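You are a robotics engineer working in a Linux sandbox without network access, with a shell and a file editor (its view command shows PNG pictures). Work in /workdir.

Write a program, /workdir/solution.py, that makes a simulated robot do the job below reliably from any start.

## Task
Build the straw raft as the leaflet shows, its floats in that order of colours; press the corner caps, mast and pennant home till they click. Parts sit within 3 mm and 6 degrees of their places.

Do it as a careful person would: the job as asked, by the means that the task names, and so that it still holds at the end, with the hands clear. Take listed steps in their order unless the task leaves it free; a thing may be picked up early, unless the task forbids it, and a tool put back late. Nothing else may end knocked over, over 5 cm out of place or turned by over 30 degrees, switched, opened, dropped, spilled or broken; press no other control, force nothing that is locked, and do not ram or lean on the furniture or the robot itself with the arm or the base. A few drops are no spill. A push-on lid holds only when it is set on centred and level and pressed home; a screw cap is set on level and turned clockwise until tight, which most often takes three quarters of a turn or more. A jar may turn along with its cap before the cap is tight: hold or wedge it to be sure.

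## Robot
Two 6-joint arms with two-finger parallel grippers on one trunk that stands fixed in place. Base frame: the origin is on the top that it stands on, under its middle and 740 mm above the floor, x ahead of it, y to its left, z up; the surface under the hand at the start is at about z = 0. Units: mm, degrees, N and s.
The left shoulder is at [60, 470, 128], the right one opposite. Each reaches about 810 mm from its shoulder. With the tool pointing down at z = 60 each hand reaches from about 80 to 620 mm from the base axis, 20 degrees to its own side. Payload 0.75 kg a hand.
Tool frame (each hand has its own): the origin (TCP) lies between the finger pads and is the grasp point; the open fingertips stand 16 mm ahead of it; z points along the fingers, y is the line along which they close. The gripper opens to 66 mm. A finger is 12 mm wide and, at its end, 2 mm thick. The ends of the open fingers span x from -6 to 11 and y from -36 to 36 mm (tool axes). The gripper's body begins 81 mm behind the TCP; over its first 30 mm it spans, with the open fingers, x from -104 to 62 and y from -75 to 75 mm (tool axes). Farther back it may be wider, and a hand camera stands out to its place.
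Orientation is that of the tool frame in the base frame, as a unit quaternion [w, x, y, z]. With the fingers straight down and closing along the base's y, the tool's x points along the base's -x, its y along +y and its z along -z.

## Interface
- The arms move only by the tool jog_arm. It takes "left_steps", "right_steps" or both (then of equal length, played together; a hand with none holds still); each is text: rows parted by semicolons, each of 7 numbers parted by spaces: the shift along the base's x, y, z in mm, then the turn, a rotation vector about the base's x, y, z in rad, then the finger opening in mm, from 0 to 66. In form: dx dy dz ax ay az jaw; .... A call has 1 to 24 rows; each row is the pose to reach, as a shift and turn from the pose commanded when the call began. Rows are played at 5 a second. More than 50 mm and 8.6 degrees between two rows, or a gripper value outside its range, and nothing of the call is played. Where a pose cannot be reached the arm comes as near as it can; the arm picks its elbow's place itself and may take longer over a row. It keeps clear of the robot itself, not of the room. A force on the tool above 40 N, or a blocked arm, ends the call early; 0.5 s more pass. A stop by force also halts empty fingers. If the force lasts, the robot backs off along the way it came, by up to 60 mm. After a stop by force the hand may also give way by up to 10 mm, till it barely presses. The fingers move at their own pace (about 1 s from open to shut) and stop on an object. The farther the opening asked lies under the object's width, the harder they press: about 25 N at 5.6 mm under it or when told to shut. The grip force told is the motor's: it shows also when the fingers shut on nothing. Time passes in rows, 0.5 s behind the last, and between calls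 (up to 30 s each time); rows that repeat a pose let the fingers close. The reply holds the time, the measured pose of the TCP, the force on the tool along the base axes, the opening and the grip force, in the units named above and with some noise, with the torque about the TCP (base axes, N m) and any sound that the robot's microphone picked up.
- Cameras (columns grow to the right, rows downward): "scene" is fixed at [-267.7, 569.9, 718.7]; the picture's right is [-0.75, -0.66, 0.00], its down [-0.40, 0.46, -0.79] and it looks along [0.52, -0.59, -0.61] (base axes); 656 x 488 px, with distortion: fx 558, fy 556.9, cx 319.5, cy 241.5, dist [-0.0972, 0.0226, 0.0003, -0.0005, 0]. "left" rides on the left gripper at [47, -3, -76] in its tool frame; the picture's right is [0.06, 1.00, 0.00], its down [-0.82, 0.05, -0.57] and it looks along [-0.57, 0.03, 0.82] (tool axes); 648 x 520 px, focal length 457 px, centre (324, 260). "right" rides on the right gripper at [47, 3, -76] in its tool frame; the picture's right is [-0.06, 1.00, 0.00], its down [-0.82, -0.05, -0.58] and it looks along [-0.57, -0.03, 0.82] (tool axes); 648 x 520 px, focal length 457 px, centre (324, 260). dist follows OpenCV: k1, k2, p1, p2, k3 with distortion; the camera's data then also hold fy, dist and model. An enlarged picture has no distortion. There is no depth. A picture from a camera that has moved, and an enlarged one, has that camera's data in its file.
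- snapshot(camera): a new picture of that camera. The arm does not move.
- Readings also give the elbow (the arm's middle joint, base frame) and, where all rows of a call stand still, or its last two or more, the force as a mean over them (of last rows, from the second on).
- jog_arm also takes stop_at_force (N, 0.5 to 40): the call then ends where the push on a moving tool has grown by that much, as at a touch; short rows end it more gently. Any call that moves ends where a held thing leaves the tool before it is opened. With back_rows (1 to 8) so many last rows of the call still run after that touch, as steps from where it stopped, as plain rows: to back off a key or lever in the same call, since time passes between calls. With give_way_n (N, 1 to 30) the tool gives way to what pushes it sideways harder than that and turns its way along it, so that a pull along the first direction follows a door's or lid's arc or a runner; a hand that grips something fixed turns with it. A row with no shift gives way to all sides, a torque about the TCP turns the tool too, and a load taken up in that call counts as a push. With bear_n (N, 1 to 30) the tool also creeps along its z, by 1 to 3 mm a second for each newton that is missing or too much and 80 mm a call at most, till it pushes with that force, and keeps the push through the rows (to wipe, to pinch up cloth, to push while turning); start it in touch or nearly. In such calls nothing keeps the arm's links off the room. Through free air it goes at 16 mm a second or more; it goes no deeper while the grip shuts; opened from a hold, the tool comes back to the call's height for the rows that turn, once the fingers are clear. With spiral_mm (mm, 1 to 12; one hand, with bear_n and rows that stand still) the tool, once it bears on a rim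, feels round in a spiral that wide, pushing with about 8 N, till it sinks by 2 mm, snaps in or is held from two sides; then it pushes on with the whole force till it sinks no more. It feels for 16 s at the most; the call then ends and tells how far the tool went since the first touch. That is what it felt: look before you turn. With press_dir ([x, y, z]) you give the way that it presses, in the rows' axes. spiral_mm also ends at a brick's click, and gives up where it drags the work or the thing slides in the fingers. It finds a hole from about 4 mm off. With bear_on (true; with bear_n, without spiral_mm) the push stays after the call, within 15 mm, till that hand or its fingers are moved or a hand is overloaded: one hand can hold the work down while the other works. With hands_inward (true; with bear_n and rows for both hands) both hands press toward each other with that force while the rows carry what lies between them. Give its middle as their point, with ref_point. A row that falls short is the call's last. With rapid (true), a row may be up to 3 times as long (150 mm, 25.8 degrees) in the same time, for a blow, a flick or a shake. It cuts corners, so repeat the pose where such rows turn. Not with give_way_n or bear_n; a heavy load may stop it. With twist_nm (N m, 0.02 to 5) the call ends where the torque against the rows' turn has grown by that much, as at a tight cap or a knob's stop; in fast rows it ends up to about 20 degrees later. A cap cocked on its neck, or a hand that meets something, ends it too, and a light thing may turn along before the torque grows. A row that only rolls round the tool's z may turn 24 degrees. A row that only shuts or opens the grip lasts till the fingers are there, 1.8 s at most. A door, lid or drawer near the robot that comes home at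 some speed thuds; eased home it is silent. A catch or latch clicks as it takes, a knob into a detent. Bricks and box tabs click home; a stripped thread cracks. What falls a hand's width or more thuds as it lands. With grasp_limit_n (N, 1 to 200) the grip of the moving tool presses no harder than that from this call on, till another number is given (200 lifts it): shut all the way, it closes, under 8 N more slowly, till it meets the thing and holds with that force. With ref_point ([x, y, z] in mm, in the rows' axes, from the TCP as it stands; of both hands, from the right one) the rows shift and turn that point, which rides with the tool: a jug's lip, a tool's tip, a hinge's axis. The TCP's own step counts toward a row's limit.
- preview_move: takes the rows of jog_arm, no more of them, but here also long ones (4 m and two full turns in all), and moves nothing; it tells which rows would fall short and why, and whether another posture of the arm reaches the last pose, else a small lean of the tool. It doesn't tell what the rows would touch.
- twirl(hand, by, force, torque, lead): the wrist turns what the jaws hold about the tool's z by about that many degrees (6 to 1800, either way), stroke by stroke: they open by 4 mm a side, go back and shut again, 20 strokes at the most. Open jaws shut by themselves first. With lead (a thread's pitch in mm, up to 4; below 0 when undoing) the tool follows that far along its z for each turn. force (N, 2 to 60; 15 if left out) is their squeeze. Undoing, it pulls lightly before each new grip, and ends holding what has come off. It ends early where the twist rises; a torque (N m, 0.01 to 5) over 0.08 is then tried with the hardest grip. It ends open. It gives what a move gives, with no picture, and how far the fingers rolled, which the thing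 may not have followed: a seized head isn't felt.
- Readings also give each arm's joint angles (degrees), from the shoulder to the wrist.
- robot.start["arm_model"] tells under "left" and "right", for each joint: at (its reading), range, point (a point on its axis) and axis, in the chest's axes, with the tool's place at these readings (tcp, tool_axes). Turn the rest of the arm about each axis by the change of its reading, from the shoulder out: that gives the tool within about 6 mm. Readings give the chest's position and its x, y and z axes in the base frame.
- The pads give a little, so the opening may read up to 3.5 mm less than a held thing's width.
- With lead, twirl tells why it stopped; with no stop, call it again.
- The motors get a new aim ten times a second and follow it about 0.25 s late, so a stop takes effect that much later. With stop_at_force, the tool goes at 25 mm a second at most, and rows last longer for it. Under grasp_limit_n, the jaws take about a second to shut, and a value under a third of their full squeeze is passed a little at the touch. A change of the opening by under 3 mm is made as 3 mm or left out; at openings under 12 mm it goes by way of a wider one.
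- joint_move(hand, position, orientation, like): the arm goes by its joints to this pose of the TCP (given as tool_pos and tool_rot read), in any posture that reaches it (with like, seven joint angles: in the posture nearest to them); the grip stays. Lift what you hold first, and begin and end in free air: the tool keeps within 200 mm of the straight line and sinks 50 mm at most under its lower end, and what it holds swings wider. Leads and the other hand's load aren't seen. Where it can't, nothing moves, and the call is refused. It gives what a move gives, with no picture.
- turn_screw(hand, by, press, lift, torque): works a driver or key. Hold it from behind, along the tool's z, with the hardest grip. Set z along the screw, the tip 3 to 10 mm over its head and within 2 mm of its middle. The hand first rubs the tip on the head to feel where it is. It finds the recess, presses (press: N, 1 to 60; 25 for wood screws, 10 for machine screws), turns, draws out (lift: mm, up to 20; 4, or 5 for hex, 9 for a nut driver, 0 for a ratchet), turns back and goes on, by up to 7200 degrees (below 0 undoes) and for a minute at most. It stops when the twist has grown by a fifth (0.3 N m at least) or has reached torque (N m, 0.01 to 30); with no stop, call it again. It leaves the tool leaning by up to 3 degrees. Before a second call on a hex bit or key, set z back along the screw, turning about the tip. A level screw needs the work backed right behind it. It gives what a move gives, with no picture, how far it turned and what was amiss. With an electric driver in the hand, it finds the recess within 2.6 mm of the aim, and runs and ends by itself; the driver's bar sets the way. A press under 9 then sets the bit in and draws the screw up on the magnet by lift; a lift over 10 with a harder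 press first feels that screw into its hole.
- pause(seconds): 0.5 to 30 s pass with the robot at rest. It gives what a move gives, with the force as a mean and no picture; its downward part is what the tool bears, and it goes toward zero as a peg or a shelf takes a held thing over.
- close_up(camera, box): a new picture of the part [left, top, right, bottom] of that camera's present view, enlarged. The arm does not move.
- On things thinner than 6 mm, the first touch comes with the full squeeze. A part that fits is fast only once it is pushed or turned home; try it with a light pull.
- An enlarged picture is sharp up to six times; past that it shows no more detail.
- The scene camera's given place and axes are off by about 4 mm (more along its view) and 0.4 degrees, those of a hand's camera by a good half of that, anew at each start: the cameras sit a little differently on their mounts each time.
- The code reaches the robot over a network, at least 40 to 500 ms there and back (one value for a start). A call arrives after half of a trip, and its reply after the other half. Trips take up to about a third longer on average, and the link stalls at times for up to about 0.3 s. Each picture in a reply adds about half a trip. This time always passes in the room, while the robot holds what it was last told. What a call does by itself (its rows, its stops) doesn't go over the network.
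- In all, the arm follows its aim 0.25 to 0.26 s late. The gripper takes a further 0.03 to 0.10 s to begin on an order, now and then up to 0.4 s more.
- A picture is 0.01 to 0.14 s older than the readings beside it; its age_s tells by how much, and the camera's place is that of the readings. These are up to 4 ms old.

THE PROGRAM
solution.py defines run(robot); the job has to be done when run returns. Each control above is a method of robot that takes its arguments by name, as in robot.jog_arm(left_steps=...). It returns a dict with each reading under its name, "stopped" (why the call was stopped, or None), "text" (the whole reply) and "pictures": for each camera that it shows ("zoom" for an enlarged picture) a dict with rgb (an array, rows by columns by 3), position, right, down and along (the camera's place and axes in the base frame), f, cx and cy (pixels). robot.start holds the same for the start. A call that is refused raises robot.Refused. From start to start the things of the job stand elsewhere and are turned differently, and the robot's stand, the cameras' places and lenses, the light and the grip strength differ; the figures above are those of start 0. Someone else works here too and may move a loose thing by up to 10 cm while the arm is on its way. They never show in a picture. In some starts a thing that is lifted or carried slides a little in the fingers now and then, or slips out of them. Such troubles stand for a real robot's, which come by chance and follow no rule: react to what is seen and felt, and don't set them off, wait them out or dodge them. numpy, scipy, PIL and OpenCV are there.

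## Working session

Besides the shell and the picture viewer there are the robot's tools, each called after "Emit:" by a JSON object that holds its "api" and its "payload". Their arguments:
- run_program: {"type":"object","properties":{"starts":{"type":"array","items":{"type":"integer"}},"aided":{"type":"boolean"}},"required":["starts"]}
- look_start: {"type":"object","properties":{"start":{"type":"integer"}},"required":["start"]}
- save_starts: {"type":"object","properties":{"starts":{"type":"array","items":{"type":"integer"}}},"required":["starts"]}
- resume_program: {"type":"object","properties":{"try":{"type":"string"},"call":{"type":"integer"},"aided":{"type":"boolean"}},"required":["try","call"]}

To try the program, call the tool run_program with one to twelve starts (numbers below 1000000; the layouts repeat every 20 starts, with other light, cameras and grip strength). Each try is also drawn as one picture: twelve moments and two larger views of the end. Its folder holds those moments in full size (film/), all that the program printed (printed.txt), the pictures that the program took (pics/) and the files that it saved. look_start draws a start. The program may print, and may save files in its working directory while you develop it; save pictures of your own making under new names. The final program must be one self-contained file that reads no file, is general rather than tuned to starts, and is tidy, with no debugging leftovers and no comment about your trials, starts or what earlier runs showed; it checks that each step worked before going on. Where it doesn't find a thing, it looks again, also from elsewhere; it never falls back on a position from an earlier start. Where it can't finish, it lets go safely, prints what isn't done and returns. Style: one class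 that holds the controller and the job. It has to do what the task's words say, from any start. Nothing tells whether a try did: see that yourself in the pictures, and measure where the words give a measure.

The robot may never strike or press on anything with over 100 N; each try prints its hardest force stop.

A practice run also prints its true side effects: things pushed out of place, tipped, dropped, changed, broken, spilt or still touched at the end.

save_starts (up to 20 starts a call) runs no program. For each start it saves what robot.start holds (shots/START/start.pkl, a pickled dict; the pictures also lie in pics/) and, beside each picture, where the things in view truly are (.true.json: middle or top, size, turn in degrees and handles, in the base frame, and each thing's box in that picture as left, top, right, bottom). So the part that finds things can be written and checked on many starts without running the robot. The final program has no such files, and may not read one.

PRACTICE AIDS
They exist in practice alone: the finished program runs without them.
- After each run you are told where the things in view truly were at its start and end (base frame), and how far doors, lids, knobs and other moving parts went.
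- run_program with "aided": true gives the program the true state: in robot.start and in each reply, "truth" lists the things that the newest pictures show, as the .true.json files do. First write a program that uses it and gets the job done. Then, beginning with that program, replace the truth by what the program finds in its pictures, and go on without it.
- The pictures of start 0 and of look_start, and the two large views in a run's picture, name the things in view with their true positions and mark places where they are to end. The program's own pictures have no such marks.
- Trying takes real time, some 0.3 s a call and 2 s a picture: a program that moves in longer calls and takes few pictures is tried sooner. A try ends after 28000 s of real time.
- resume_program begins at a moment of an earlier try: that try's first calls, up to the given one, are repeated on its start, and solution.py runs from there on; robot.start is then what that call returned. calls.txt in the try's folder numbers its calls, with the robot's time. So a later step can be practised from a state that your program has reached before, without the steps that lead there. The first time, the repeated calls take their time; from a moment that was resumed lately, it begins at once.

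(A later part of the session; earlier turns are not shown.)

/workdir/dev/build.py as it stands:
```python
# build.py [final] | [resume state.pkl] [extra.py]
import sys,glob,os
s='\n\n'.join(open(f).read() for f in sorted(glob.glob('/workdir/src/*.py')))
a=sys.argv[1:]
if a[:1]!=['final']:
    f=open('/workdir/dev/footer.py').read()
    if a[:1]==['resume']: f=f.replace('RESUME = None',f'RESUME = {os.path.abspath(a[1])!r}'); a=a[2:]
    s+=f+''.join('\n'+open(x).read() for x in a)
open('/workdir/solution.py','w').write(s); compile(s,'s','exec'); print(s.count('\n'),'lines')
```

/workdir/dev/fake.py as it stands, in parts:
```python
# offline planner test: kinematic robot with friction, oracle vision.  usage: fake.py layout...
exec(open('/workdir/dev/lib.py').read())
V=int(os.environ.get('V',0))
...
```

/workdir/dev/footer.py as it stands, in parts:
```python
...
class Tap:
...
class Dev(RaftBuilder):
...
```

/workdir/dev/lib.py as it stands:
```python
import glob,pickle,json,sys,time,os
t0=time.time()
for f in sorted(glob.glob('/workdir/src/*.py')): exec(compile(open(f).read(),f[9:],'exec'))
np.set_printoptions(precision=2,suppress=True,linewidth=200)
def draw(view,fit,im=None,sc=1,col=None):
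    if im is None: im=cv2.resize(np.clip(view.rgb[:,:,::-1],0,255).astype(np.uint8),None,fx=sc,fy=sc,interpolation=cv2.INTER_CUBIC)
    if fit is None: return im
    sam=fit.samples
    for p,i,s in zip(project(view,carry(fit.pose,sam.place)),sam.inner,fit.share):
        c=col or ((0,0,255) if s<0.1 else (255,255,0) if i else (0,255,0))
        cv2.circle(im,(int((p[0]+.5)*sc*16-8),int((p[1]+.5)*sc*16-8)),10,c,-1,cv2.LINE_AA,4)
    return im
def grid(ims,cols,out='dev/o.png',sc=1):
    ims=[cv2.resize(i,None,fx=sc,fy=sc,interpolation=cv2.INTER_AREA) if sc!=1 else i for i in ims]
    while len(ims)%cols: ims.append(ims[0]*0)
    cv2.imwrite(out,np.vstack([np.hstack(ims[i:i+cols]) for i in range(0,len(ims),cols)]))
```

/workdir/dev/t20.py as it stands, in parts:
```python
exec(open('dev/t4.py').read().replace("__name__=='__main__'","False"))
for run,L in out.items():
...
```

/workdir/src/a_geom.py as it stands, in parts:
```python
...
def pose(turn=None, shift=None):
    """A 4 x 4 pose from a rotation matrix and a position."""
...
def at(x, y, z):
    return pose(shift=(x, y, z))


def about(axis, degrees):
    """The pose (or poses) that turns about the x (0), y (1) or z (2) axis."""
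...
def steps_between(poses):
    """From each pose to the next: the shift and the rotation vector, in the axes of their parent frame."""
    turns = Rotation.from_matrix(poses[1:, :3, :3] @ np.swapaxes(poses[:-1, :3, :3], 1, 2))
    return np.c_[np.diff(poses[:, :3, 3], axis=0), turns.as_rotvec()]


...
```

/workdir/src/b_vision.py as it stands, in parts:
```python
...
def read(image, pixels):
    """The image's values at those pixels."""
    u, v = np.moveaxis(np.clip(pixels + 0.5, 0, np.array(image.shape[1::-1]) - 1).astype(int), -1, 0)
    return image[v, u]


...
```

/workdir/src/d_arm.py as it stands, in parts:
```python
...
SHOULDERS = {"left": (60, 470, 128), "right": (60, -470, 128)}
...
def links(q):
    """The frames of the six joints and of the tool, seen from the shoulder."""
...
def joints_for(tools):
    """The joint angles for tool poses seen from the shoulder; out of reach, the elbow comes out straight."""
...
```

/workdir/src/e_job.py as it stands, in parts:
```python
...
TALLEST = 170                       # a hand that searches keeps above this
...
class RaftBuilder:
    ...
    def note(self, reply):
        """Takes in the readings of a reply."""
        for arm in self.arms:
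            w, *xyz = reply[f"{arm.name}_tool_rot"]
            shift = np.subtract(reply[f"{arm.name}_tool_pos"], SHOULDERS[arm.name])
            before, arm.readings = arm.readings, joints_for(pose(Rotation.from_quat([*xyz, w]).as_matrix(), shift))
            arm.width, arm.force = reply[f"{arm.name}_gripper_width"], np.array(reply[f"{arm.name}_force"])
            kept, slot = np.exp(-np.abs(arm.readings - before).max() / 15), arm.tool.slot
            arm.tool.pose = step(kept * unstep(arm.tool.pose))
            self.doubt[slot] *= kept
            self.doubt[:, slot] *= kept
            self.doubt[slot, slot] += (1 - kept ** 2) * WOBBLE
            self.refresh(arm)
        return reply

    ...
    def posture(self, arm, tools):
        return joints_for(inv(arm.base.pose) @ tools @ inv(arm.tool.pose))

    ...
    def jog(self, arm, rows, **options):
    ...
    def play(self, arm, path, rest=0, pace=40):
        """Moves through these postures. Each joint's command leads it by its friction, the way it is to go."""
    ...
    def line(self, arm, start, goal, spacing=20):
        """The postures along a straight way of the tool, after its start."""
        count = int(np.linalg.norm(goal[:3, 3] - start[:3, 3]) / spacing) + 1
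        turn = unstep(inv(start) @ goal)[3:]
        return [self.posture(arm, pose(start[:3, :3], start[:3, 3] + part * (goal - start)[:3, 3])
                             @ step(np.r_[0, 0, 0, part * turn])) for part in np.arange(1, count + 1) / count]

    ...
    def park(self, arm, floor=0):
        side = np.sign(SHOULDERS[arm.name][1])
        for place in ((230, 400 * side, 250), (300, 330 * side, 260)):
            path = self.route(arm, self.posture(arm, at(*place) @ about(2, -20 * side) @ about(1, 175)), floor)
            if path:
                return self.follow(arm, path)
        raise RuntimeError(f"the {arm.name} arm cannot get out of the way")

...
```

View /workdir/dev/o.png

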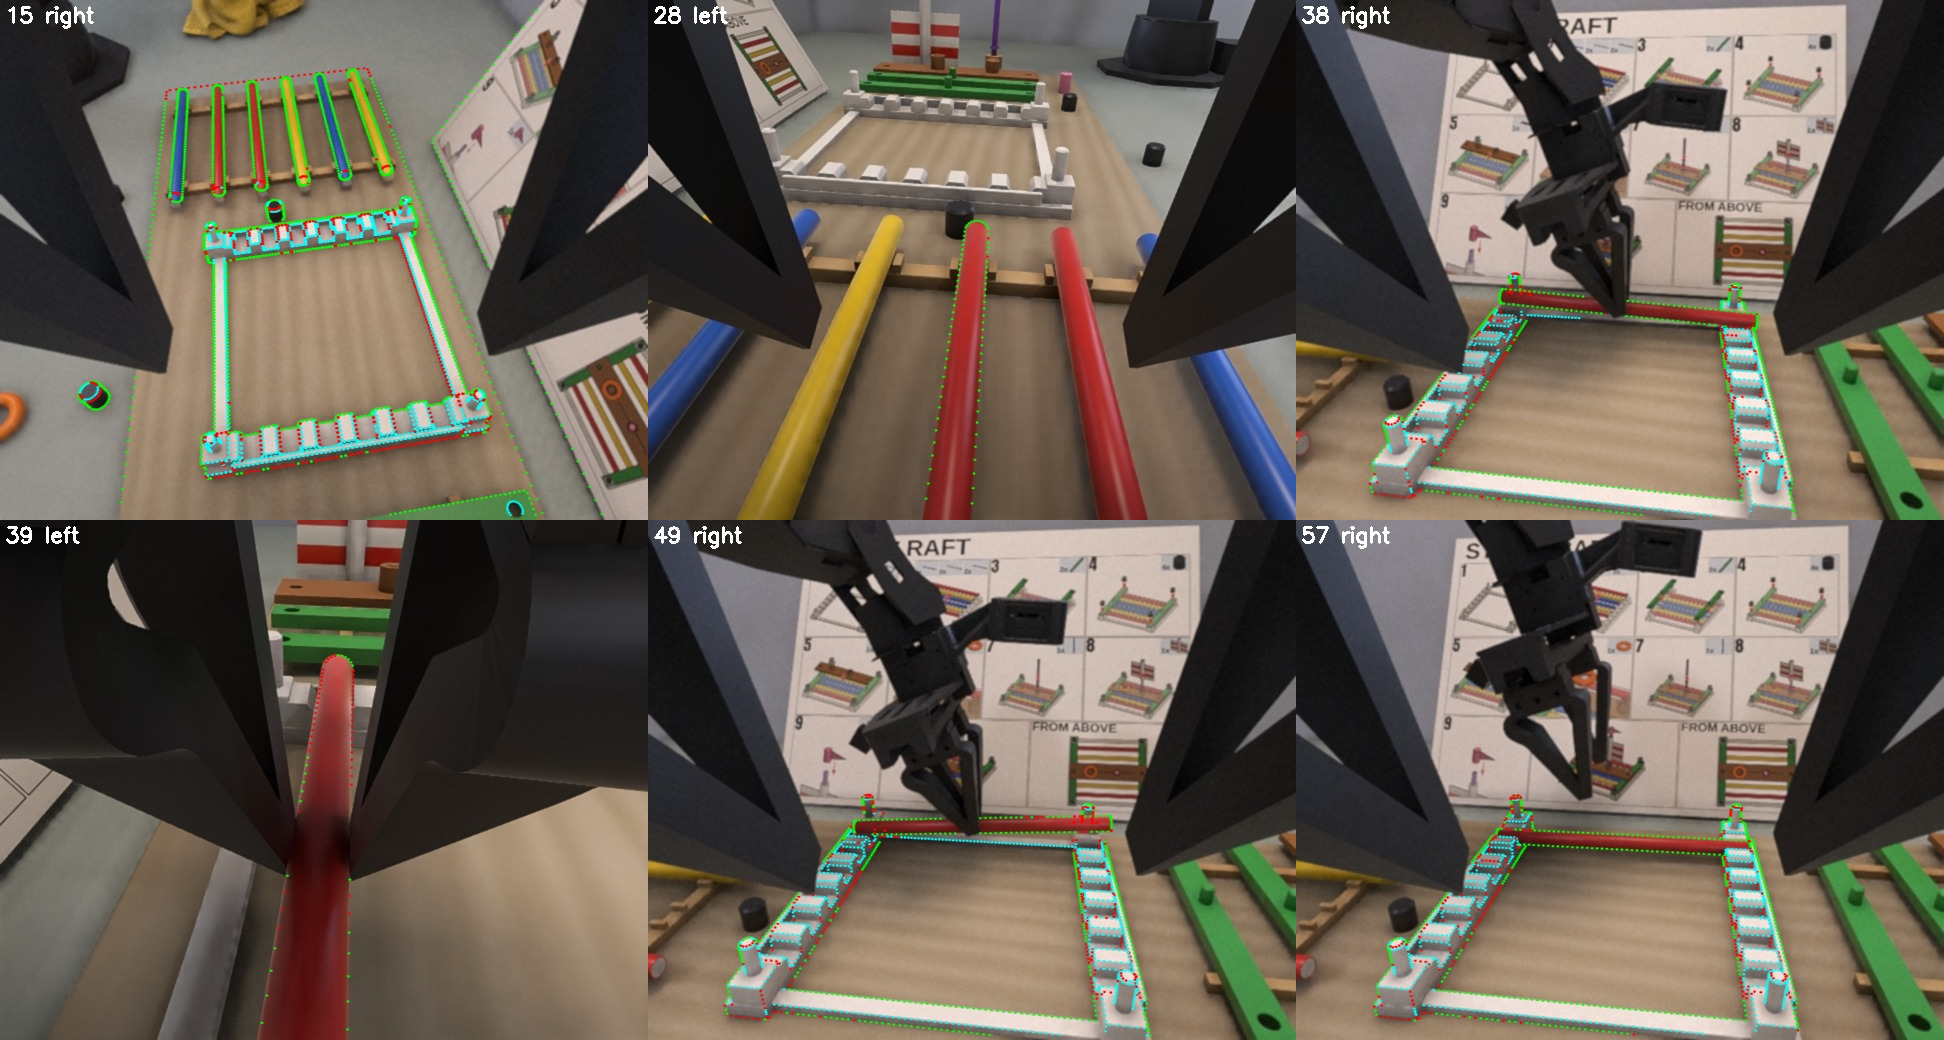

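```bash
cd /workdir && cat > dev/cmd.py <<'EOF'
# cmd.py run arm first last : commanded against read joints
exec(open('/workdir/dev/lib.py').read())
def series(run):
    rec=pickle.load(open(glob.glob(f'/workdir/runs/{run}*/rec.pkl')[0],'rb'))[1]
    def rd(r,h):
        w,*x=r[h+'_tool_rot']; return pose(Rotation.from_quat([*x,w]).as_matrix(),np.subtract(r[h+'_tool_pos'],SHOULDERS[h]))
    cmd={h:rd(rec[0][2],h) for h in SHOULDERS}; q={h:joints_for(cmd[h]) for h in SHOULDERS}; out=[]
    for n,(name,k,r) in enumerate(rec):
        if name!='jog_arm': continue
        for h in SHOULDERS:
            if h+'_steps' in k:
                rows=np.array([x.split() for x in k[h+'_steps'].split(';')],float); T0=cmd[h]
                Ts=np.array([pose(Rotation.from_rotvec(x[3:6]).as_matrix()@T0[:3,:3],T0[:3,3]+x[:3]) for x in rows]); cmd[h]=Ts[-1]
                out.append(Record(n=n,h=h,c0=joints_for(T0),cs=joints_for(Ts),q0=q[h],q1=joints_for(rd(r,h)),r=r,k=k,T=rd(r,h),C=Ts[-1]))
            q[h]=joints_for(rd(r,h))
    return out
if __name__=='__main__' and len(sys.argv)>3:
    f=lambda v:' '.join(f'{x:6.2f}' for x in v)
    for s in series(sys.argv[1]):
        if s.h[0]==sys.argv[2] and int(sys.argv[3])<=s.n<=int(sys.argv[4]):
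            print(s.n,len(s.cs),'dcmd',f((s.cs[-1]-s.c0)[:3]),'| dq',f((s.q1-s.q0)[:3]),'| c-q',f(s.cs[-1]-s.q1))
EOF
python3 dev/cmd.py 010 l 27 93
```

```text
27 11 dcmd  20.84  10.59  34.14 | dq  20.87   9.84  34.19 | c-q  -0.92   0.36   1.18   0.10  -3.03  -0.12
29 1 dcmd  -3.61   4.73   0.95 | dq  -3.89   4.73   1.48 | c-q  -0.65   0.37   0.64   0.25  -2.26  -0.33
30 1 dcmd  -0.28   2.04   0.04 | dq  -0.37   1.74  -0.07 | c-q  -0.55   0.67   0.75  -0.34  -2.91   0.11
31 1 dcmd  -0.15   0.89   0.21 | dq  -0.13   1.09   0.22 | c-q  -0.57   0.47   0.74  -0.05  -2.47  -0.08
32 1 dcmd  -0.24   0.35   0.09 | dq   0.03   0.38   0.15 | c-q  -0.84   0.45   0.68   0.15  -2.42  -0.09
33 1 dcmd  -0.26  -0.05  -0.12 | dq  -0.35  -0.04   0.01 | c-q  -0.76   0.44   0.55   0.13  -2.30   0.14
34 4 dcmd   0.00   0.00   0.00 | dq   0.05   0.05  -0.02 | c-q  -0.80   0.39   0.57   0.24  -2.41  -0.22
35 4 dcmd   0.04  -6.64  -3.57 | dq  -0.04  -5.46  -3.43 | c-q  -0.73  -0.79   0.43   0.57  -2.70  -0.28
36 14 dcmd -19.57  48.49 -71.96 | dq -20.02  48.46 -73.53 | c-q  -0.27  -0.75   2.00   0.87  -2.44  -0.31
40 1 dcmd   1.18  -4.48   5.83 | dq   1.14  -2.95   6.25 | c-q  -0.28  -2.30   1.38   0.74  -2.09  -0.27
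41 1 dcmd  -0.74   0.08  -0.03 | dq  -0.44  -0.18   0.55 | c-q  -0.58  -2.03   0.80   0.86  -1.59  -0.48
42 1 dcmd   0.49   0.50  -1.09 | dq   0.28   0.03  -0.70 | c-q  -0.36  -1.56   0.40   1.27  -1.74  -0.81
43 1 dcmd  -0.58   0.08  -0.15 | dq  -0.42  -0.12  -0.30 | c-q  -0.53  -1.36   0.54   1.29  -1.69  -0.54
44 1 dcmd   0.63   0.31   0.77 | dq   0.29   0.08  -0.21 | c-q  -0.18  -1.14   1.52   0.91  -2.17  -0.23
45 1 dcmd  -0.45   0.16   0.36 | dq  -0.02  -0.07   1.25 | c-q  -0.61  -0.90   0.64   0.90  -1.59  -0.53
46 1 dcmd  -0.03   0.65  -1.17 | dq  -0.15   0.25  -1.15 | c-q  -0.49  -0.51   0.62   0.97  -1.79  -0.76
47 1 dcmd   0.52  -0.19   0.84 | dq   0.36   0.07   0.87 | c-q  -0.33  -0.76   0.59   1.16  -1.47  -0.94
48 1 dcmd  -0.63   0.23  -0.74 | dq  -0.56   0.06  -1.04 | c-q  -0.40  -0.59   0.88   0.84  -1.93  -0.29
50 1 dcmd  -0.98   1.80  -2.72 | dq  -0.77   1.30  -1.72 | c-q  -0.61  -0.09  -0.12   1.58  -1.02  -1.16
51 1 dcmd  -0.21   0.15  -0.27 | dq  -0.25   0.59  -1.07 | c-q  -0.57  -0.53   0.68   1.31  -1.86  -0.82
52 1 dcmd   0.44  -1.98   1.47 | dq  -0.07  -0.05   0.42 | c-q  -0.05  -2.46   1.73   0.87  -2.22  -0.57
53 1 dcmd   0.12  -0.07   0.98 | dq   0.22  -0.36   1.49 | c-q  -0.16  -2.17   1.23   0.91  -1.94  -0.70
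54 2 dcmd   0.00   0.00   0.00 | dq   0.01   0.01  -0.05 | c-q  -0.17  -2.19   1.27   0.91  -1.98  -0.70
55 3 dcmd   1.03  -5.58  -0.44 | dq   1.15  -5.57   0.07 | c-q  -0.29  -2.19   0.76   1.17  -1.79  -0.61
56 3 dcmd   0.00   0.00   0.00 | dq   0.07  -0.15  -0.38 | c-q  -0.36  -2.03   1.14   1.26  -2.21  -0.44
59 4 dcmd  -3.01  -6.49  14.43 | dq  -3.06  -6.58  14.23 | c-q  -0.31  -1.95   1.34   1.45  -2.51  -1.10
61 2 dcmd  -0.01   6.21  -2.99 | dq   0.02   4.06  -1.28 | c-q  -0.34   0.20  -0.37   1.46  -1.47  -1.12
62 1 dcmd  -0.15   2.28  -2.17 | dq  -0.01   2.07  -1.65 | c-q  -0.48   0.42  -0.88   1.37  -1.12  -1.07
63 1 dcmd  -0.19   0.95  -0.95 | dq   0.04   1.11  -1.26 | c-q  -0.72   0.26  -0.57   1.46  -1.37  -1.16
64 1 dcmd  -0.27   0.30   0.08 | dq  -0.29   0.30  -0.01 | c-q  -0.70   0.26  -0.48   1.58  -1.45  -1.36
65 4 dcmd   0.00   0.00   0.00 | dq  -0.08   0.20  -0.31 | c-q  -0.61   0.06  -0.17   1.57  -1.45  -1.44
66 4 dcmd  -0.01  -3.76  -4.06 | dq  -0.07  -1.45  -4.87 | c-q  -0.55  -2.24   0.63   1.52  -1.73  -1.21
67 9 dcmd   3.34   6.75  -6.56 | dq   3.21   5.16  -7.83 | c-q  -0.41  -0.65   1.90   0.63  -2.28   0.18
69 1 dcmd   0.29  -2.64   3.90 | dq   0.10  -0.67   3.80 | c-q  -0.23  -2.62   2.00   0.61  -2.66  -0.09
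70 1 dcmd   0.18  -0.14   0.65 | dq   0.15  -0.46   1.07 | c-q  -0.20  -2.30   1.58   0.76  -2.36  -0.27
71 1 dcmd   0.04   0.60  -0.96 | dq   0.03  -0.02  -0.03 | c-q  -0.19  -1.69   0.65   0.94  -2.08  -0.40
72 1 dcmd   0.01   0.62  -0.34 | dq   0.01  -0.08  -0.30 | c-q  -0.19  -0.99   0.61   0.80  -1.70  -0.25
73 1 dcmd   0.00   0.67  -0.15 | dq   0.01   0.05  -0.18 | c-q  -0.19  -0.37   0.64   0.61  -1.54  -0.19
74 1 dcmd  -0.02   0.57  -0.01 | dq  -0.03   0.71  -0.25 | c-q  -0.17  -0.51   0.88   0.52  -1.92  -0.09
75 1 dcmd   0.03  -0.48   1.15 | dq   0.02   0.09   0.55 | c-q  -0.16  -1.08   1.48   0.84  -2.17  -0.33
76 1 dcmd   0.00  -0.30   0.32 | dq   0.04  -0.06   0.59 | c-q  -0.20  -1.33   1.21   1.26  -1.99  -0.59
77 1 dcmd  -0.07   0.04  -0.12 | dq   0.04  -0.08   0.36 | c-q  -0.31  -1.21   0.73   1.65  -1.72  -0.76
78 1 dcmd  -0.43   0.31  -0.87 | dq  -0.16   0.04  -1.23 | c-q  -0.58  -0.94   1.09   1.12  -2.13  -0.31
79 1 dcmd   0.49  -0.41   0.94 | dq   0.13  -0.05   0.40 | c-q  -0.22  -1.30   1.63   0.81  -2.08  -0.46
80 1 dcmd  -0.44  -0.08   0.14 | dq  -0.07   0.01   0.61 | c-q  -0.59  -1.38   1.15   0.68  -1.97  -0.66
81 1 dcmd   0.06   0.28  -0.76 | dq  -0.02   0.05  -1.11 | c-q  -0.52  -1.16   1.50   0.51  -2.73  -0.31
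82 1 dcmd   0.41   0.03   1.40 | dq   0.17  -0.12   1.53 | c-q  -0.28  -1.02   1.38   0.94  -2.22  -0.62
83 1 dcmd  -0.52   0.60  -1.00 | dq  -0.16   0.08  -0.48 | c-q  -0.63  -0.50   0.86   1.27  -2.24  -0.54
84 1 dcmd   0.08   0.43   0.13 | dq  -0.04   0.04   0.15 | c-q  -0.52  -0.12   0.83   1.35  -1.88  -0.38
85 1 dcmd   0.44   0.34  -0.14 | dq  -0.01   0.04   0.29 | c-q  -0.07   0.19   0.40   1.32  -1.34  -0.27
86 1 dcmd   0.08   0.49   0.01 | dq   0.05   0.25   0.01 | c-q  -0.04   0.42   0.39   1.16  -1.50  -0.11
87 1 dcmd   0.04   0.16  -0.01 | dq   0.02   0.06  -0.11 | c-q  -0.01   0.52   0.49   1.06  -1.68  -0.03
88 1 dcmd   0.02   0.10   0.19 | dq   0.09   0.47  -0.90 | c-q  -0.08   0.15   1.58   1.14  -2.56  -0.02
89 1 dcmd  -0.47  -2.06   1.47 | dq  -0.07  -0.20   0.50 | c-q  -0.48  -1.71   2.55   1.21  -2.76   0.08
90 1 dcmd   0.01  -0.16   0.48 | dq  -0.03  -0.54   1.09 | c-q  -0.44  -1.33   1.94   1.28  -2.00  -0.28
91 1 dcmd   0.07   2.08  -1.21 | dq   0.01   0.07  -0.16 | c-q  -0.38   0.67   0.88   1.32  -1.38  -0.60
92 1 dcmd   0.05   0.29  -0.44 | dq  -0.00   0.40  -0.85 | c-q  -0.33   0.56   1.29   1.19  -1.65  -0.38
93 1 dcmd   0.06  -0.19   0.97 | dq   0.00   0.06  -0.04 | c-q  -0.28   0.31   2.30   1.01  -1.93  -0.14
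```

```bash
cd /workdir && cat > /tmp/a.py <<'EOF'
import sys; sys.argv=['x']
exec(open('dev/cmd.py').read())
S=[s for s in series('010') if s.h=='left' and 40<=s.n<=53]
print({k:v for k,v in S[0].r.items() if k.startswith('left') or k=='text'})
for s in S:
    d=steps_between(np.array([s.T,s.C]))[0]
    print(s.n,np.array(s.r['left_joint angles'])[[0,1,3,4,5,6]],s.q1,(s.cs[-1]-s.c0)[3:],(s.q1-s.q0)[3:])
EOF
python3 /tmp/a.py; cat dev/exp3.py | head -40
```

```text
{'text': "t: 93.2\nleft_tool_pos: [449.4, 10.4, 43.9]\nleft_tool_rot: [0.12, 0.703, 0.69, -0.123]\nleft_force: [15.3, -15.3, -1.5]\nleft_torque: [0.22, 0.11, -0.06]\nleft_gripper_width: 10.8\nleft_grip_force: 13.1\nleft_joint angles: [45.1, 46.7, 0.0, 54.6, 15.5, 65.5, -50.9]\nleft_elbow: [242.9, 286.0, 290.0]\nright_tool_pos: [217.5, -43.8, 167.3]\nright_tool_rot: [0.281, -0.096, 0.955, -0.01]\nright_force: [-1.5, -7.5, -1.0]\nright_torque: [-0.28, 0.1, -0.16]\nright_gripper_width: 66.0\nright_grip_force: 0.1\nright_joint angles: [83.2, 14.0, 0.0, 89.3, -33.7, 73.1, 80.7]\nright_elbow: [75.0, -341.0, 404.8]\nleft joints allow a turn about the tool's z of: [120.0, -220.0]\nchest position: [-0.1, -0.2, 128.1]\nchest axes: [[1.0, 0.0, 0.0], [0.0, 1.0, 0.0], [0.0, 0.0, 1.0]]", 'left_tool_pos': [449.4, 10.4, 43.9], 'left_tool_rot': [0.12, 0.703, 0.69, -0.123], 'left_force': [15.3, -15.3, -1.5], 'left_torque': [0.22, 0.11, -0.06], 'left_gripper_width': 10.8, 'left_grip_force': 13.1, 'left_joint angles': [45.1, 46.7, 0.0, 54.6, 15.5, 65.5, -50.9], 'left_elbow': [242.9, 286.0, 290.0], "left joints allow a turn about the tool's z of": [120.0, -220.0]}
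40 [ 45.1  46.7  54.6  15.5  65.5 -50.9] [-45.08  46.61  54.61 -15.56  65.6   50.81] [-1.88 -4.82  1.32] [-1.62 -4.95  1.32]
41 [ 45.5  46.6  55.   16.   65.1 -51.2] [-45.52  46.43  55.16 -15.97  65.    51.21] [-0.29 -0.1   0.18] [-0.42 -0.6   0.4 ]
42 [ 45.3  46.6  54.4  16.1  65.5 -51.3] [-45.24  46.46  54.46 -16.22  65.6   51.31] [ 0.16  0.45 -0.23] [-0.24  0.61  0.1 ]
43 [ 45.7  46.5  53.9  15.8  66.  -50.6] [-45.66  46.34  54.16 -15.8   65.87  50.59] [ 0.44  0.32 -0.45] [ 0.42  0.27 -0.72]
44 [ 45.4  46.5  53.9  15.4  66.3 -50.6] [-45.37  46.42  53.95 -15.43  66.38  50.59] [-0.01  0.03  0.31] [0.37 0.51 0.01]
45 [ 45.4  46.5  55.   15.9  65.4 -51.2] [-45.39  46.35  55.2  -15.83  65.29  51.16] [-0.41 -0.51  0.26] [-0.4  -1.09  0.56]
46 [ 45.6  46.7  53.9  15.9  65.7 -51.2] [-45.55  46.6   54.05 -15.91  65.7   51.19] [-0.02  0.21 -0.19] [-0.08  0.41  0.03]
47 [ 45.2  46.7  54.9  15.9  65.6 -51. ] [-45.19  46.67  54.91 -15.93  65.61  51.02] [ 0.17  0.23 -0.35] [-0.02 -0.09 -0.16]
48 [ 45.7  46.9  53.6  15.6  65.7 -50.5] [-45.75  46.73  53.88 -15.55  65.62  50.47] [ 0.05 -0.46  0.1 ] [ 0.38  0.01 -0.56]
50 [ 46.6  48.3  51.8  11.3  68.4 -48.1] [-46.52  48.03  52.16 -11.39  68.31  48.1 ] [ 4.91  3.61 -3.23] [ 4.16  2.69 -2.37]
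51 [ 46.8  48.8  50.9  10.5  68.9 -47.2] [-46.77  48.62  51.09 -10.52  68.81  47.19] [ 0.6  -0.35 -0.57] [ 0.87  0.5  -0.91]
52 [ 46.9  48.8  51.2  10.4  68.2 -47.3] [-46.85  48.57  51.51 -10.43  68.1   47.36] [-0.35 -1.06  0.42] [ 0.08 -0.7   0.16]
53 [ 46.6  48.3  53.   11.   66.7 -47.9] [-46.62  48.21  53.   -10.95  66.8   47.87] [-0.47 -1.03  0.37] [-0.51 -1.3   0.51]
def run(robot):
    b=B(robot); mot=[]; h='left'; rng=np.random.default_rng(0)
    def rd(r): return {k:v for k,v in r.items() if k not in('pictures','truth')}
    def play(qs,tag,**kw):
        p0,R0,jaw=b.cmd[h]; Ts=[fk(h,q) for q in qs]
        rows=[list(T[:3,3]-p0)+list(Rot.from_matrix(T[:3,:3]@R0.T).as_rotvec())+[jaw] for T in Ts]
        b.last=robot.jog_arm(**{h+'_steps':'; '.join(' '.join(f'{v:.6f}' for v in r) for r in rows)},**kw)
        b.cmd[h]=[Ts[-1][:3,3],Ts[-1][:3,:3],jaw]; mot.append((qs[-1],rd(b.last),tag))
    b.jgo('right',ik('right',Tm(DOWN,[200,-250,260])))
    T0=Tm(DOWN,[360,40,90]); q0=ik(h,T0); b.jgo(h,q0); e=np.eye(6)
    for k in range(6): play([q0],'still')
    for j,d,n in((0,.04,24),(2,.08,20),(5,.06,14)):
        for k in range(n): play([q0+e[j]*d*(k+1)],f'j{j+1}')
        play([q0],'back')
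    up=lambda z,x=0,y=0: ik(h,Tm(DOWN,T0[:3,3]+[x,y,z]))
    for k in range(6):
        play([up(30,*rng.uniform(-10,10,2))]*2+[up(25)+e[0]*1.5]*2+[up(12)+e[0]*.7,q0,q0],'ilcfast')
    for k in range(5):
        play([up(30,*rng.uniform(-10,10,2))]*2+[up(25)+e[0]*1.5]*2+[up(25*s)+e[0]*1.5*s for s in np.linspace(.9,0,10)]+[q0],'ilcslow')
    amp=np.array([.6,1.4,-1.4,1,1,1])
    for k in range(6):
        play([up(*rng.uniform(-10,10,3))]*2+[q0+amp*(-1)**i*(1-i/12) for i in range(13)]+[q0],'dither')
    play([up(30)]*3,'up')
    for k in range(24): play([up(29-k*1.5)],'down')
    b.jgo(h,ik(h,Tm(DOWN,[380,40,80])),jaw=0)
    b.go(h,[380,40,34],hold=2); print(b.last['left_tool_pos'],b.last['left_force'])
    for y in (70,76,80,84,88,92,96):
        b.go(h,[380,y,34],step=4,stop_at_force=25); print(y,b.last['left_tool_pos'],b.last['left_force'],b.last['stopped'])
        if b.last['stopped']: break
    b.go(h,[380,60,120]); b.go(h,[300,200,220])
    b.save('exp3',mot)
```

```bash
cd /workdir && cat > /tmp/a.py <<'EOF'
import pickle,numpy as np
np.set_printoptions(precision=2,suppress=True,linewidth=200)
m=pickle.load(open('runs/007_start4/exp3.pkl','rb')); q0=m[0][0]; print(q0)
for tag in('still','j1','j3','j6','down'):
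    R=[(q,r) for q,r,t in m if t==tag]; J=np.array([r['left_joint angles'] for q,r in R])[:,[0,1,3,4,5,6]]; Q=np.array([q for q,r in R])
    print(tag)
    for j in {'still':(1,2,4),'j1':(0,5),'j3':(1,2,4),'j6':(5,),'down':(1,2,4)}[tag]: print(' j',j+1,' '.join(f'{x:.1f}' for x in (Q-J)[:,j]) if tag=='down' else ' '.join(f'{x:.1f}' for x in (J-q0)[:,j]))
EOF
python3 /tmp/a.py
```

```text
[55.1  36.69 61.49  0.   81.82 55.1 ]
still
 j 2 -0.9 -0.9 -0.9 -0.8 -0.8 -0.8
 j 3 0.8 0.8 0.8 0.8 0.9 0.9
 j 5 -0.3 -0.3 -0.3 -0.3 -0.3 -0.3
j1
 j 1 -0.1 -0.1 -0.1 -0.1 0.0 0.0 0.1 0.1 0.3 0.3 0.3 0.3 0.4 0.4 0.4 0.5 0.5 0.6 0.6 0.7 0.7 0.7 0.8 0.8
 j 6 -0.1 -0.1 -0.1 0.0 0.1 0.1 0.1 0.1 0.2 0.1 0.1 0.1 0.1 0.1 0.1 0.1 0.1 0.2 0.2 0.1 0.1 0.1 0.1 0.1
j3
 j 2 -0.6 -0.6 -0.6 -0.6 -0.6 -0.6 -0.6 -0.6 -0.6 -0.6 -0.6 -0.6 -0.6 -0.6 -0.6 -0.6 -0.6 -0.6 -0.6 -0.6
 j 3 1.5 1.5 1.5 1.5 1.5 1.5 1.9 1.9 1.9 1.9 1.9 2.1 2.3 2.4 2.6 2.6 2.6 2.8 2.8 2.8
 j 5 -0.6 -0.8 -0.8 -0.6 -0.6 -0.6 -0.7 -0.7 -0.4 -0.4 -0.4 -0.4 -0.7 -0.7 -0.4 -0.4 -0.6 -0.8 -0.2 -0.4
j6
 j 6 0.1 0.1 0.1 0.1 0.1 0.1 0.4 0.4 0.4 0.4 0.4 0.4 0.7 0.7
down
 j 2 -0.6 -0.5 -0.5 -0.5 -0.4 -0.3 -0.3 -0.2 -0.2 -0.2 -0.1 0.0 0.0 0.1 0.1 0.2 0.2 0.3 0.3 0.4 0.4 0.5 0.5 0.6
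 j 3 -1.5 -1.3 -1.0 -1.1 -1.1 -1.0 -1.0 -0.9 -0.9 -0.9 -0.8 -1.1 -0.9 -0.9 -1.0 -1.0 -1.1 -1.1 -1.0 -1.0 -0.9 -1.0 -1.1 -0.9
 j 5 0.6 0.4 0.3 0.4 0.5 0.4 0.4 0.5 0.4 0.3 0.2 0.5 0.4 0.3 0.4 0.4 0.5 0.4 0.3 0.4 0.3 0.5 0.4 0.4
```

```bash
cd /workdir && cat > dev/exp6.py <<'EOF'
def run(robot):
    global B
    B = b = Dev(Tap(robot)); rng = np.random.default_rng(1); L, R = b.arms
    b.park(R, TALLEST)
    for T in (at(420, -10, 110) @ about(2, -80) @ about(1, 170), at(300, 90, 110) @ about(2, -20) @ about(1, 180)):
        q0 = b.posture(L, T); b.play(L, [q0], rest=2); c = q0.copy()
        def go(qs):
            nonlocal c
            P = links(np.array([c] + list(qs)))[-1]
            b.jog(L, np.vstack([steps_between(np.array([P[0], X])) for X in P[1:]])); c = qs[-1]
        e = np.eye(6)
        for k in range(45):
            go([q0 + rng.uniform(-1, 1, 6) * (.5, 1.4, .9, .4, .6, .4)])
            go([c + e[5] * .8, c])
            if k % 3 == 0: go([c + e[5] * .8, c])
    pickle.dump((None, B.robot.rec), open('rec.pkl', 'wb'))
EOF
python3 dev/build.py dev/exp6.py
```

```text
1726 lines
```

Emit:
{"api": "run_program", "payload": {"starts": [27]}}

```text
start 27: the program ran to its end; ended at 275 s after 213 calls; force stops 0; side effects: none; picture: runs/011_start27/film.png
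truly, at the start (base frame, mm): red float middle [295.0, 250.0, 23.0], turned -90.0 degrees; yellow float middle [381.0, 250.0, 23.0], turned -90.0 degrees; blue float middle [252.0, 250.0, 23.0], turned -90.0 degrees; blue float middle [424.0, 250.0, 23.0], turned -90.0 degrees; yellow float middle [467.0, 250.0, 23.0], turned -90.0 degrees; red float middle [338.0, 250.0, 23.0], turned -90.0 degrees; green clamp bar middle [385.0, -155.0, 27.0], turned -90.0 degrees; green clamp bar middle [385.0, -205.0, 27.0], turned -90.0 degrees; brown deck middle [385.0, -268.0, 28.0], turned 0.0 degrees; orange life ring middle [124.0, -36.0, 6.0], turned -42.0 degrees; striped sail middle [435.0, -330.0, 54.0], turned 0.0 degrees; black corner cap middle [349.0, 129.0, 18.0], turned -176.0 degrees; black corner cap middle [196.0, -31.0, 9.0], turned -118.0 degrees; black corner cap middle [182.0, 194.0, 9.0], turned -123.0 degrees; black corner cap middle [254.0, -158.0, 18.0], turned 86.0 degrees; purple mast middle [340.0, -335.0, 84.0], turned -90.0 degrees
truly, at the end (base frame, mm): red float middle [295.0, 250.0, 23.0], turned -90.0 degrees; yellow float middle [381.0, 250.0, 23.0], turned -90.0 degrees; blue float middle [252.0, 250.0, 23.0], turned -90.0 degrees; blue float middle [424.0, 250.0, 23.0], turned -90.0 degrees; yellow float middle [467.0, 250.0, 23.0], turned -90.0 degrees; red float middle [338.0, 250.0, 23.0], turned -90.0 degrees; green clamp bar middle [385.0, -155.0, 27.0], turned -90.0 degrees; green clamp bar middle [385.0, -205.0, 27.0], turned -90.0 degrees; brown deck middle [385.0, -268.0, 28.0], turned 0.0 degrees; orange life ring middle [124.0, -36.0, 6.0], turned -42.0 degrees; striped sail middle [435.0, -330.0, 54.0], turned 0.0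 degrees; black corner cap middle [349.0, 129.0, 18.0], turned -176.0 degrees; black corner cap middle [196.0, -31.0, 9.0], turned -118.0 degrees; black corner cap middle [182.0, 194.0, 9.0], turned -123.0 degrees; black corner cap middle [254.0, -158.0, 18.0], turned 86.0 degrees; purple mast middle [340.0, -335.0, 84.0], turned -90.0 degrees
  1     3 park<0 right   tcp[ 232 -402  260] lean6 w66.0 f[5 2 4]
```

```bash
cd /workdir && cat > /tmp/a.py <<'EOF'
import sys; sys.argv=['x']
exec(open('dev/cmd.py').read())
S=[s for s in series('011') if s.h=='left']
J=lambda s:np.array(s.r['left_joint angles'])[[0,1,3,4,5,6]]*[-1,1,1,-1,1,-1]
import matplotlib; matplotlib.use('Agg'); import matplotlib.pyplot as P
fig,ax=P.subplots(6,2,figsize=(18,13))
for c,part in enumerate((S[1:106],S[107:])):
    print(len(part),J(part[0]))
    for j in range(6):
        a=ax[j,c]; cm=np.array([s.cs[-1][j] for s in part]); q=np.array([J(s)[j] for s in part]); first=np.array([len(s.cs)==1 for s in part])
        a.plot(cm-cm.mean(),'k',lw=.7,drawstyle='steps-mid'); a.plot(q-q.mean(),'b',lw=.7); x=np.arange(len(q)); a.plot(x[first],(q-q.mean())[first],'r.'); a.plot(x[~first],(q-q.mean())[~first],'g.'); a.grid(); a.set_xlim(0,60)
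        print(j,'first sd %.2f after %.2f'%((cm-q)[first].std(),(cm-q)[~first].std()),'mean %.2f %.2f'%((cm-q)[first].mean(),(cm-q)[~first].mean()))
P.tight_layout(); P.savefig('dev/o.png',dpi=90)
EOF
python3 /tmp/a.py
```

```text
Traceback (most recent call last):
  File "/tmp/a.py", line 5, in <module>
    import matplotlib; matplotlib.use('Agg'); import matplotlib.pyplot as P
    ^^^^^^^^^^^^^^^^^
ModuleNotFoundError: No module named 'matplotlib'
```

```bash
cd /workdir && cat > /tmp/a.py <<'EOF'
import sys; sys.argv=['x']
exec(open('dev/cmd.py').read())
S=[s for s in series('011') if s.h=='left']
J=lambda s:np.array(s.r['left_joint angles'])[[0,1,3,4,5,6]]*[-1,1,1,-1,1,-1]
im=np.full((900,1800,3),255,np.uint8)
for c,part in enumerate((S[1:106],S[107:])):
    print(len(part),J(part[0]))
    for j in range(6):
        cm=np.array([s.cs[-1][j] for s in part]); q=np.array([J(s)[j] for s in part]); first=np.array([len(s.cs)==1 for s in part])
        sc=(110,45,60,110,80,110)[j]; pt=lambda i,v:(int(c*900+10+i*14.5),int(j*150+75-v*sc))
        for i in range(60):
            cv2.line(im,pt(i-.5,cm[i]-cm.mean()),pt(i+.5,cm[i]-cm.mean()),(0,0,0),1); cv2.circle(im,pt(i,q[i]-q.mean()),3,(0,0,255) if first[i] else (0,150,0),-1)
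        print(j,'first sd %.2f after %.2f'%((cm-q)[first].std(),(cm-q)[~first].std()),'mean %.2f %.2f'%((cm-q)[first].mean(),(cm-q)[~first].mean()))
cv2.imwrite('dev/o.png',im)
EOF
python3 /tmp/a.py
```

```text
105 [-51.1  53.8  30.2  -5.8  89.1  28.6]
0 first sd 0.17 after 0.13 mean -0.38 -0.38
1 first sd 0.89 after 0.66 mean -2.03 -2.05
2 first sd 0.96 after 0.76 mean 2.04 2.21
3 first sd 0.15 after 0.12 mean 1.16 1.15
4 first sd 0.55 after 0.46 mean -1.94 -2.07
5 first sd 0.16 after 0.12 mean -0.32 -0.50
105 [-59.8  19.5  81.4   3.2  79.5 -40. ]
0 first sd 0.18 after 0.11 mean -0.16 -0.17
1 first sd 0.54 after 0.49 mean 0.00 -0.01
2 first sd 0.30 after 0.22 mean -0.40 -0.39
3 first sd 0.16 after 0.10 mean 0.42 0.42
4 first sd 0.26 after 0.19 mean 0.06 0.06
5 first sd 0.15 after 0.18 mean -0.37 -0.62
```

View /workdir/dev/o.png

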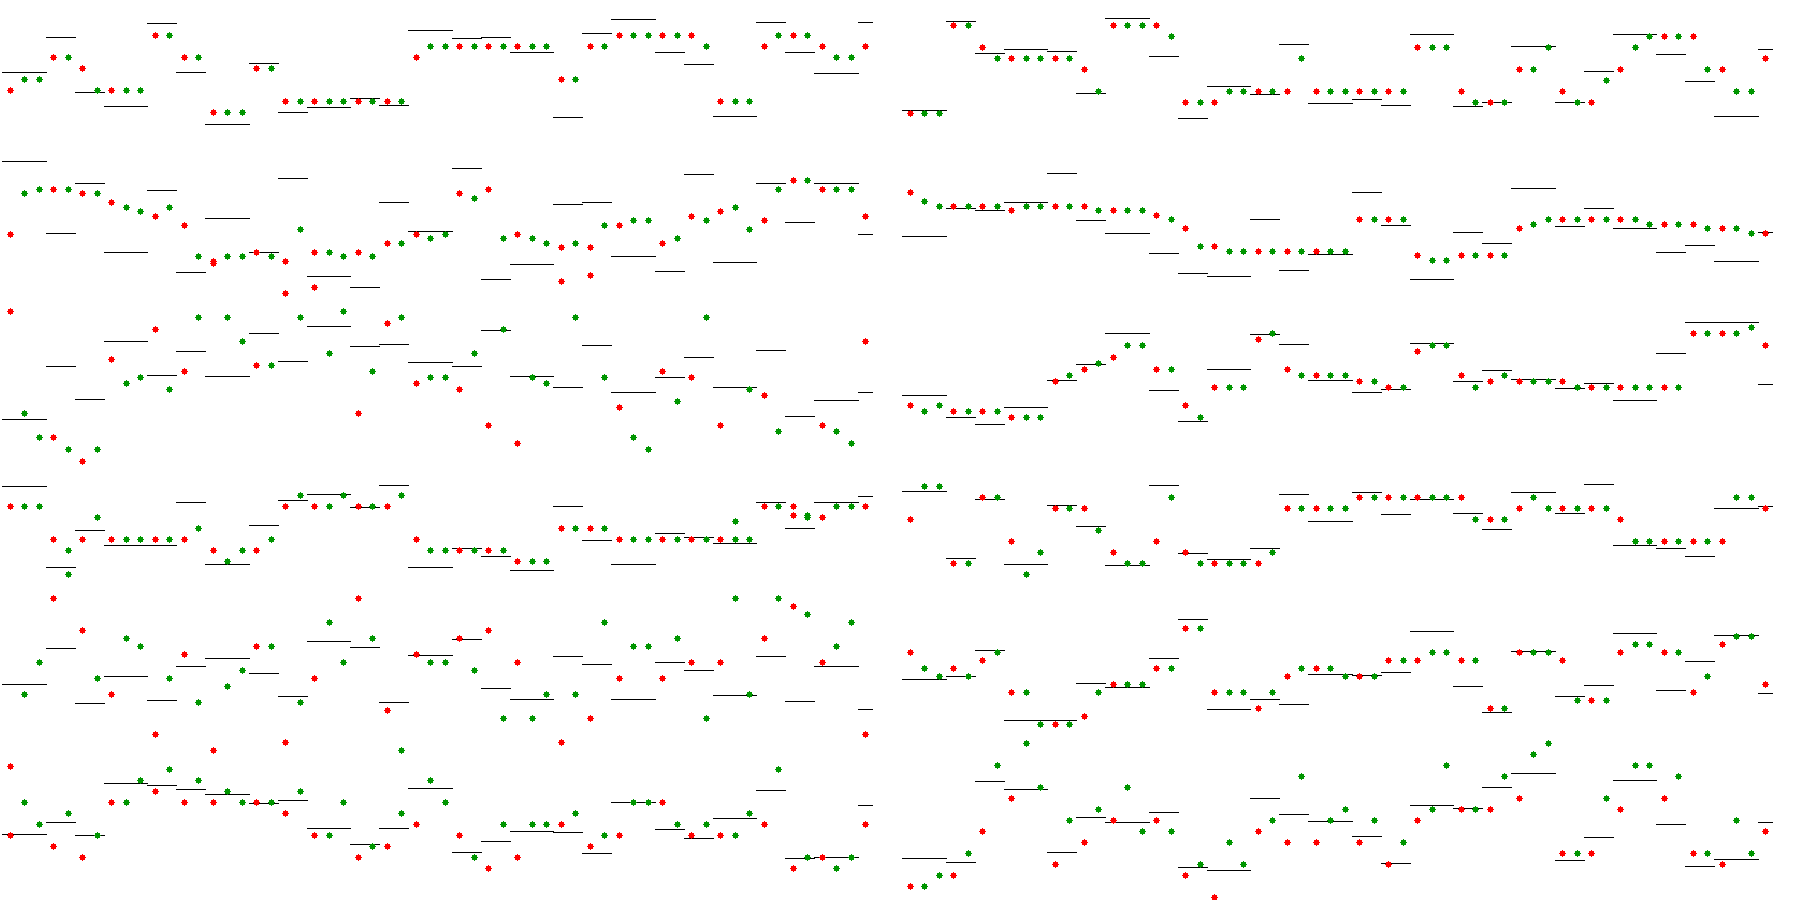

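```bash
cd /workdir && cat > /tmp/a.py <<'EOF'
import sys; sys.argv=['x']
exec(open('dev/cmd.py').read())
from scipy.optimize import least_squares
S=[s for s in series('011') if s.h=='left']
J=lambda s:np.array(s.r['left_joint angles'])[[0,1,3,4,5,6]]*[-1,1,1,-1,1,-1]
part=S[107:]
idx=[i for i in range(1,len(part)) if len(part[i].cs)==1]
c=np.array([part[i].cs[-1] for i in idx]); qa=np.array([(J(part[i-1])+part[i-1].q1)/2 for i in idx]); qb=np.array([(J(part[i])+part[i].q1)/2 for i in idx])
pred=np.zeros_like(c)
for j in range(6):
    f=lambda p:np.clip(qa[:,j],c[:,j]+p[0]-p[1],c[:,j]+p[0]+p[1])
    r=least_squares(lambda p:f(p)-qb[:,j],[(qb-c)[:,j].mean(),.2]); pred[:,j]=f(r.x); print(j,r.x,'res %.3f'%r.fun.std())
    o=np.argsort(c[:,j]+r.x[0]-qa[:,j]); 
    if j in(1,2,4): print('  want',(c[:,j]+r.x[0]-qa[:,j])[o][::2]); print('  got ',(qb-qa)[:,j][o][::2])
print(np.corrcoef((qb-pred).T)[[1,2,4]][:,[1,2,4]])
d=links(qb)[-1][:,:3,3]-links(pred)[-1][:,:3,3]; print('rad,tan,z sd',(d@about(2,qb[0,0])[:3,:3]).std(0))
EOF
python3 /tmp/a.py
```

```text
0 [0.15 0.17] res 0.101
1 [-0.02  0.79] res 0.071
  want [-1.3  -1.12 -0.71 -0.63 -0.48 -0.41 -0.27 -0.22 -0.12 -0.05 -0.04 -0.03  0.05  0.17  0.29  0.49  0.66  0.7   0.72  0.84  1.12  1.38]
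  got  [-0.46 -0.13 -0.02 -0.05 -0.01  0.04 -0.01 -0.01 -0.02 -0.02 -0.    0.06 -0.02 -0.02  0.    0.04 -0.01  0.01 -0.02  0.05  0.35  0.72]
2 [0.48 0.35] res 0.144
  want [-1.11 -0.9  -0.74 -0.57 -0.5  -0.34 -0.21 -0.18 -0.14 -0.14 -0.09 -0.06  0.12  0.21  0.25  0.32  0.49  0.63  0.74  0.95  1.    1.09]
  got  [-0.82 -0.32 -0.43 -0.5   0.02 -0.06  0.07  0.   -0.04 -0.06 -0.04  0.02 -0.01  0.04  0.12  0.04  0.08  0.06  0.55  0.38  0.68  0.85]
3 [-0.4   0.14] res 0.109
4 [-0.02  0.27] res 0.152
  want [-1.01 -0.81 -0.65 -0.58 -0.49 -0.4  -0.17 -0.14 -0.06  0.01  0.04  0.07  0.19  0.21  0.29  0.33  0.36  0.42  0.52  0.61  0.68  0.75]
  got  [-0.84 -0.44 -0.57 -0.3  -0.04 -0.1  -0.11  0.2  -0.02  0.05  0.13  0.01 -0.13  0.01  0.17 -0.18  0.22  0.01  0.35  0.35  0.55  0.5 ]
5 [0.29 0.09] res 0.144
[[ 1.   -0.33  0.1 ]
 [-0.33  1.   -0.51]
 [ 0.1  -0.51  1.  ]]
rad,tan,z sd [0.59 0.69 0.77]
```

```bash
cd /workdir && cat > /tmp/a.py <<'EOF'
import pickle,numpy as np
np.set_printoptions(precision=2,suppress=True,linewidth=200)
m=pickle.load(open('runs/007_start4/exp3.pkl','rb'))
a=np.radians(-55.1); R=np.array([[np.cos(a),np.sin(a),0],[-np.sin(a),np.cos(a),0],[0,0,1]])
for tag in('ilcfast','ilcslow','dither','down'):
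    P=np.array([R@(np.array(r['left_tool_pos'])-[360,40,90]) for q,r,t in m if t==tag]); print(tag); print(P.T.round(1))
EOF
python3 /tmp/a.py
```

```text
ilcfast
[[-3.1 -3.1 -3.6 -2.5 -2.3 -2.7]
 [-1.6 -1.1 -0.5 -1.1 -1.3 -1.1]
 [-0.9  0.1  0.5  3.2  4.6 -6.2]]
ilcslow
[[-3.3 -3.2 -2.9 -3.2 -2.5]
 [-1.5 -2.1 -1.4 -1.2 -1.8]
 [-4.8 -3.1 -0.3 -0.2  0.5]]
dither
[[-4.3 -3.8 -4.3 -3.9 -3.5 -3.6]
 [ 0.8 -0.2  0.1  0.2 -0.3  0.3]
 [-2.8 -3.2 -2.5 -1.5 -2.9 -7.8]]
down
[[-4.2 -4.1 -3.3 -3.1 -3.1 -3.  -3.1 -2.9 -2.7 -2.5 -2.5 -3.4 -2.9 -2.9 -2.9 -3.  -3.  -2.9 -2.7 -2.5 -2.1 -2.7 -3.4 -2.7]
 [ 0.3  0.4  0.2  0.3  0.1  0.5  0.2  0.1  0.2  0.2  0.2  0.2  0.2  0.1  0.2  0.1  0.   0.1  0.1  0.2  0.3  0.1  0.   0.1]
 [16.3 16.6 17.  15.5 14.4 13.9 13.  11.9 11.2 10.2  9.7  6.7  6.7  6.   4.6  3.7  2.2  1.1  0.7 -0.2 -0.7 -2.4 -4.1 -4.2]]
```

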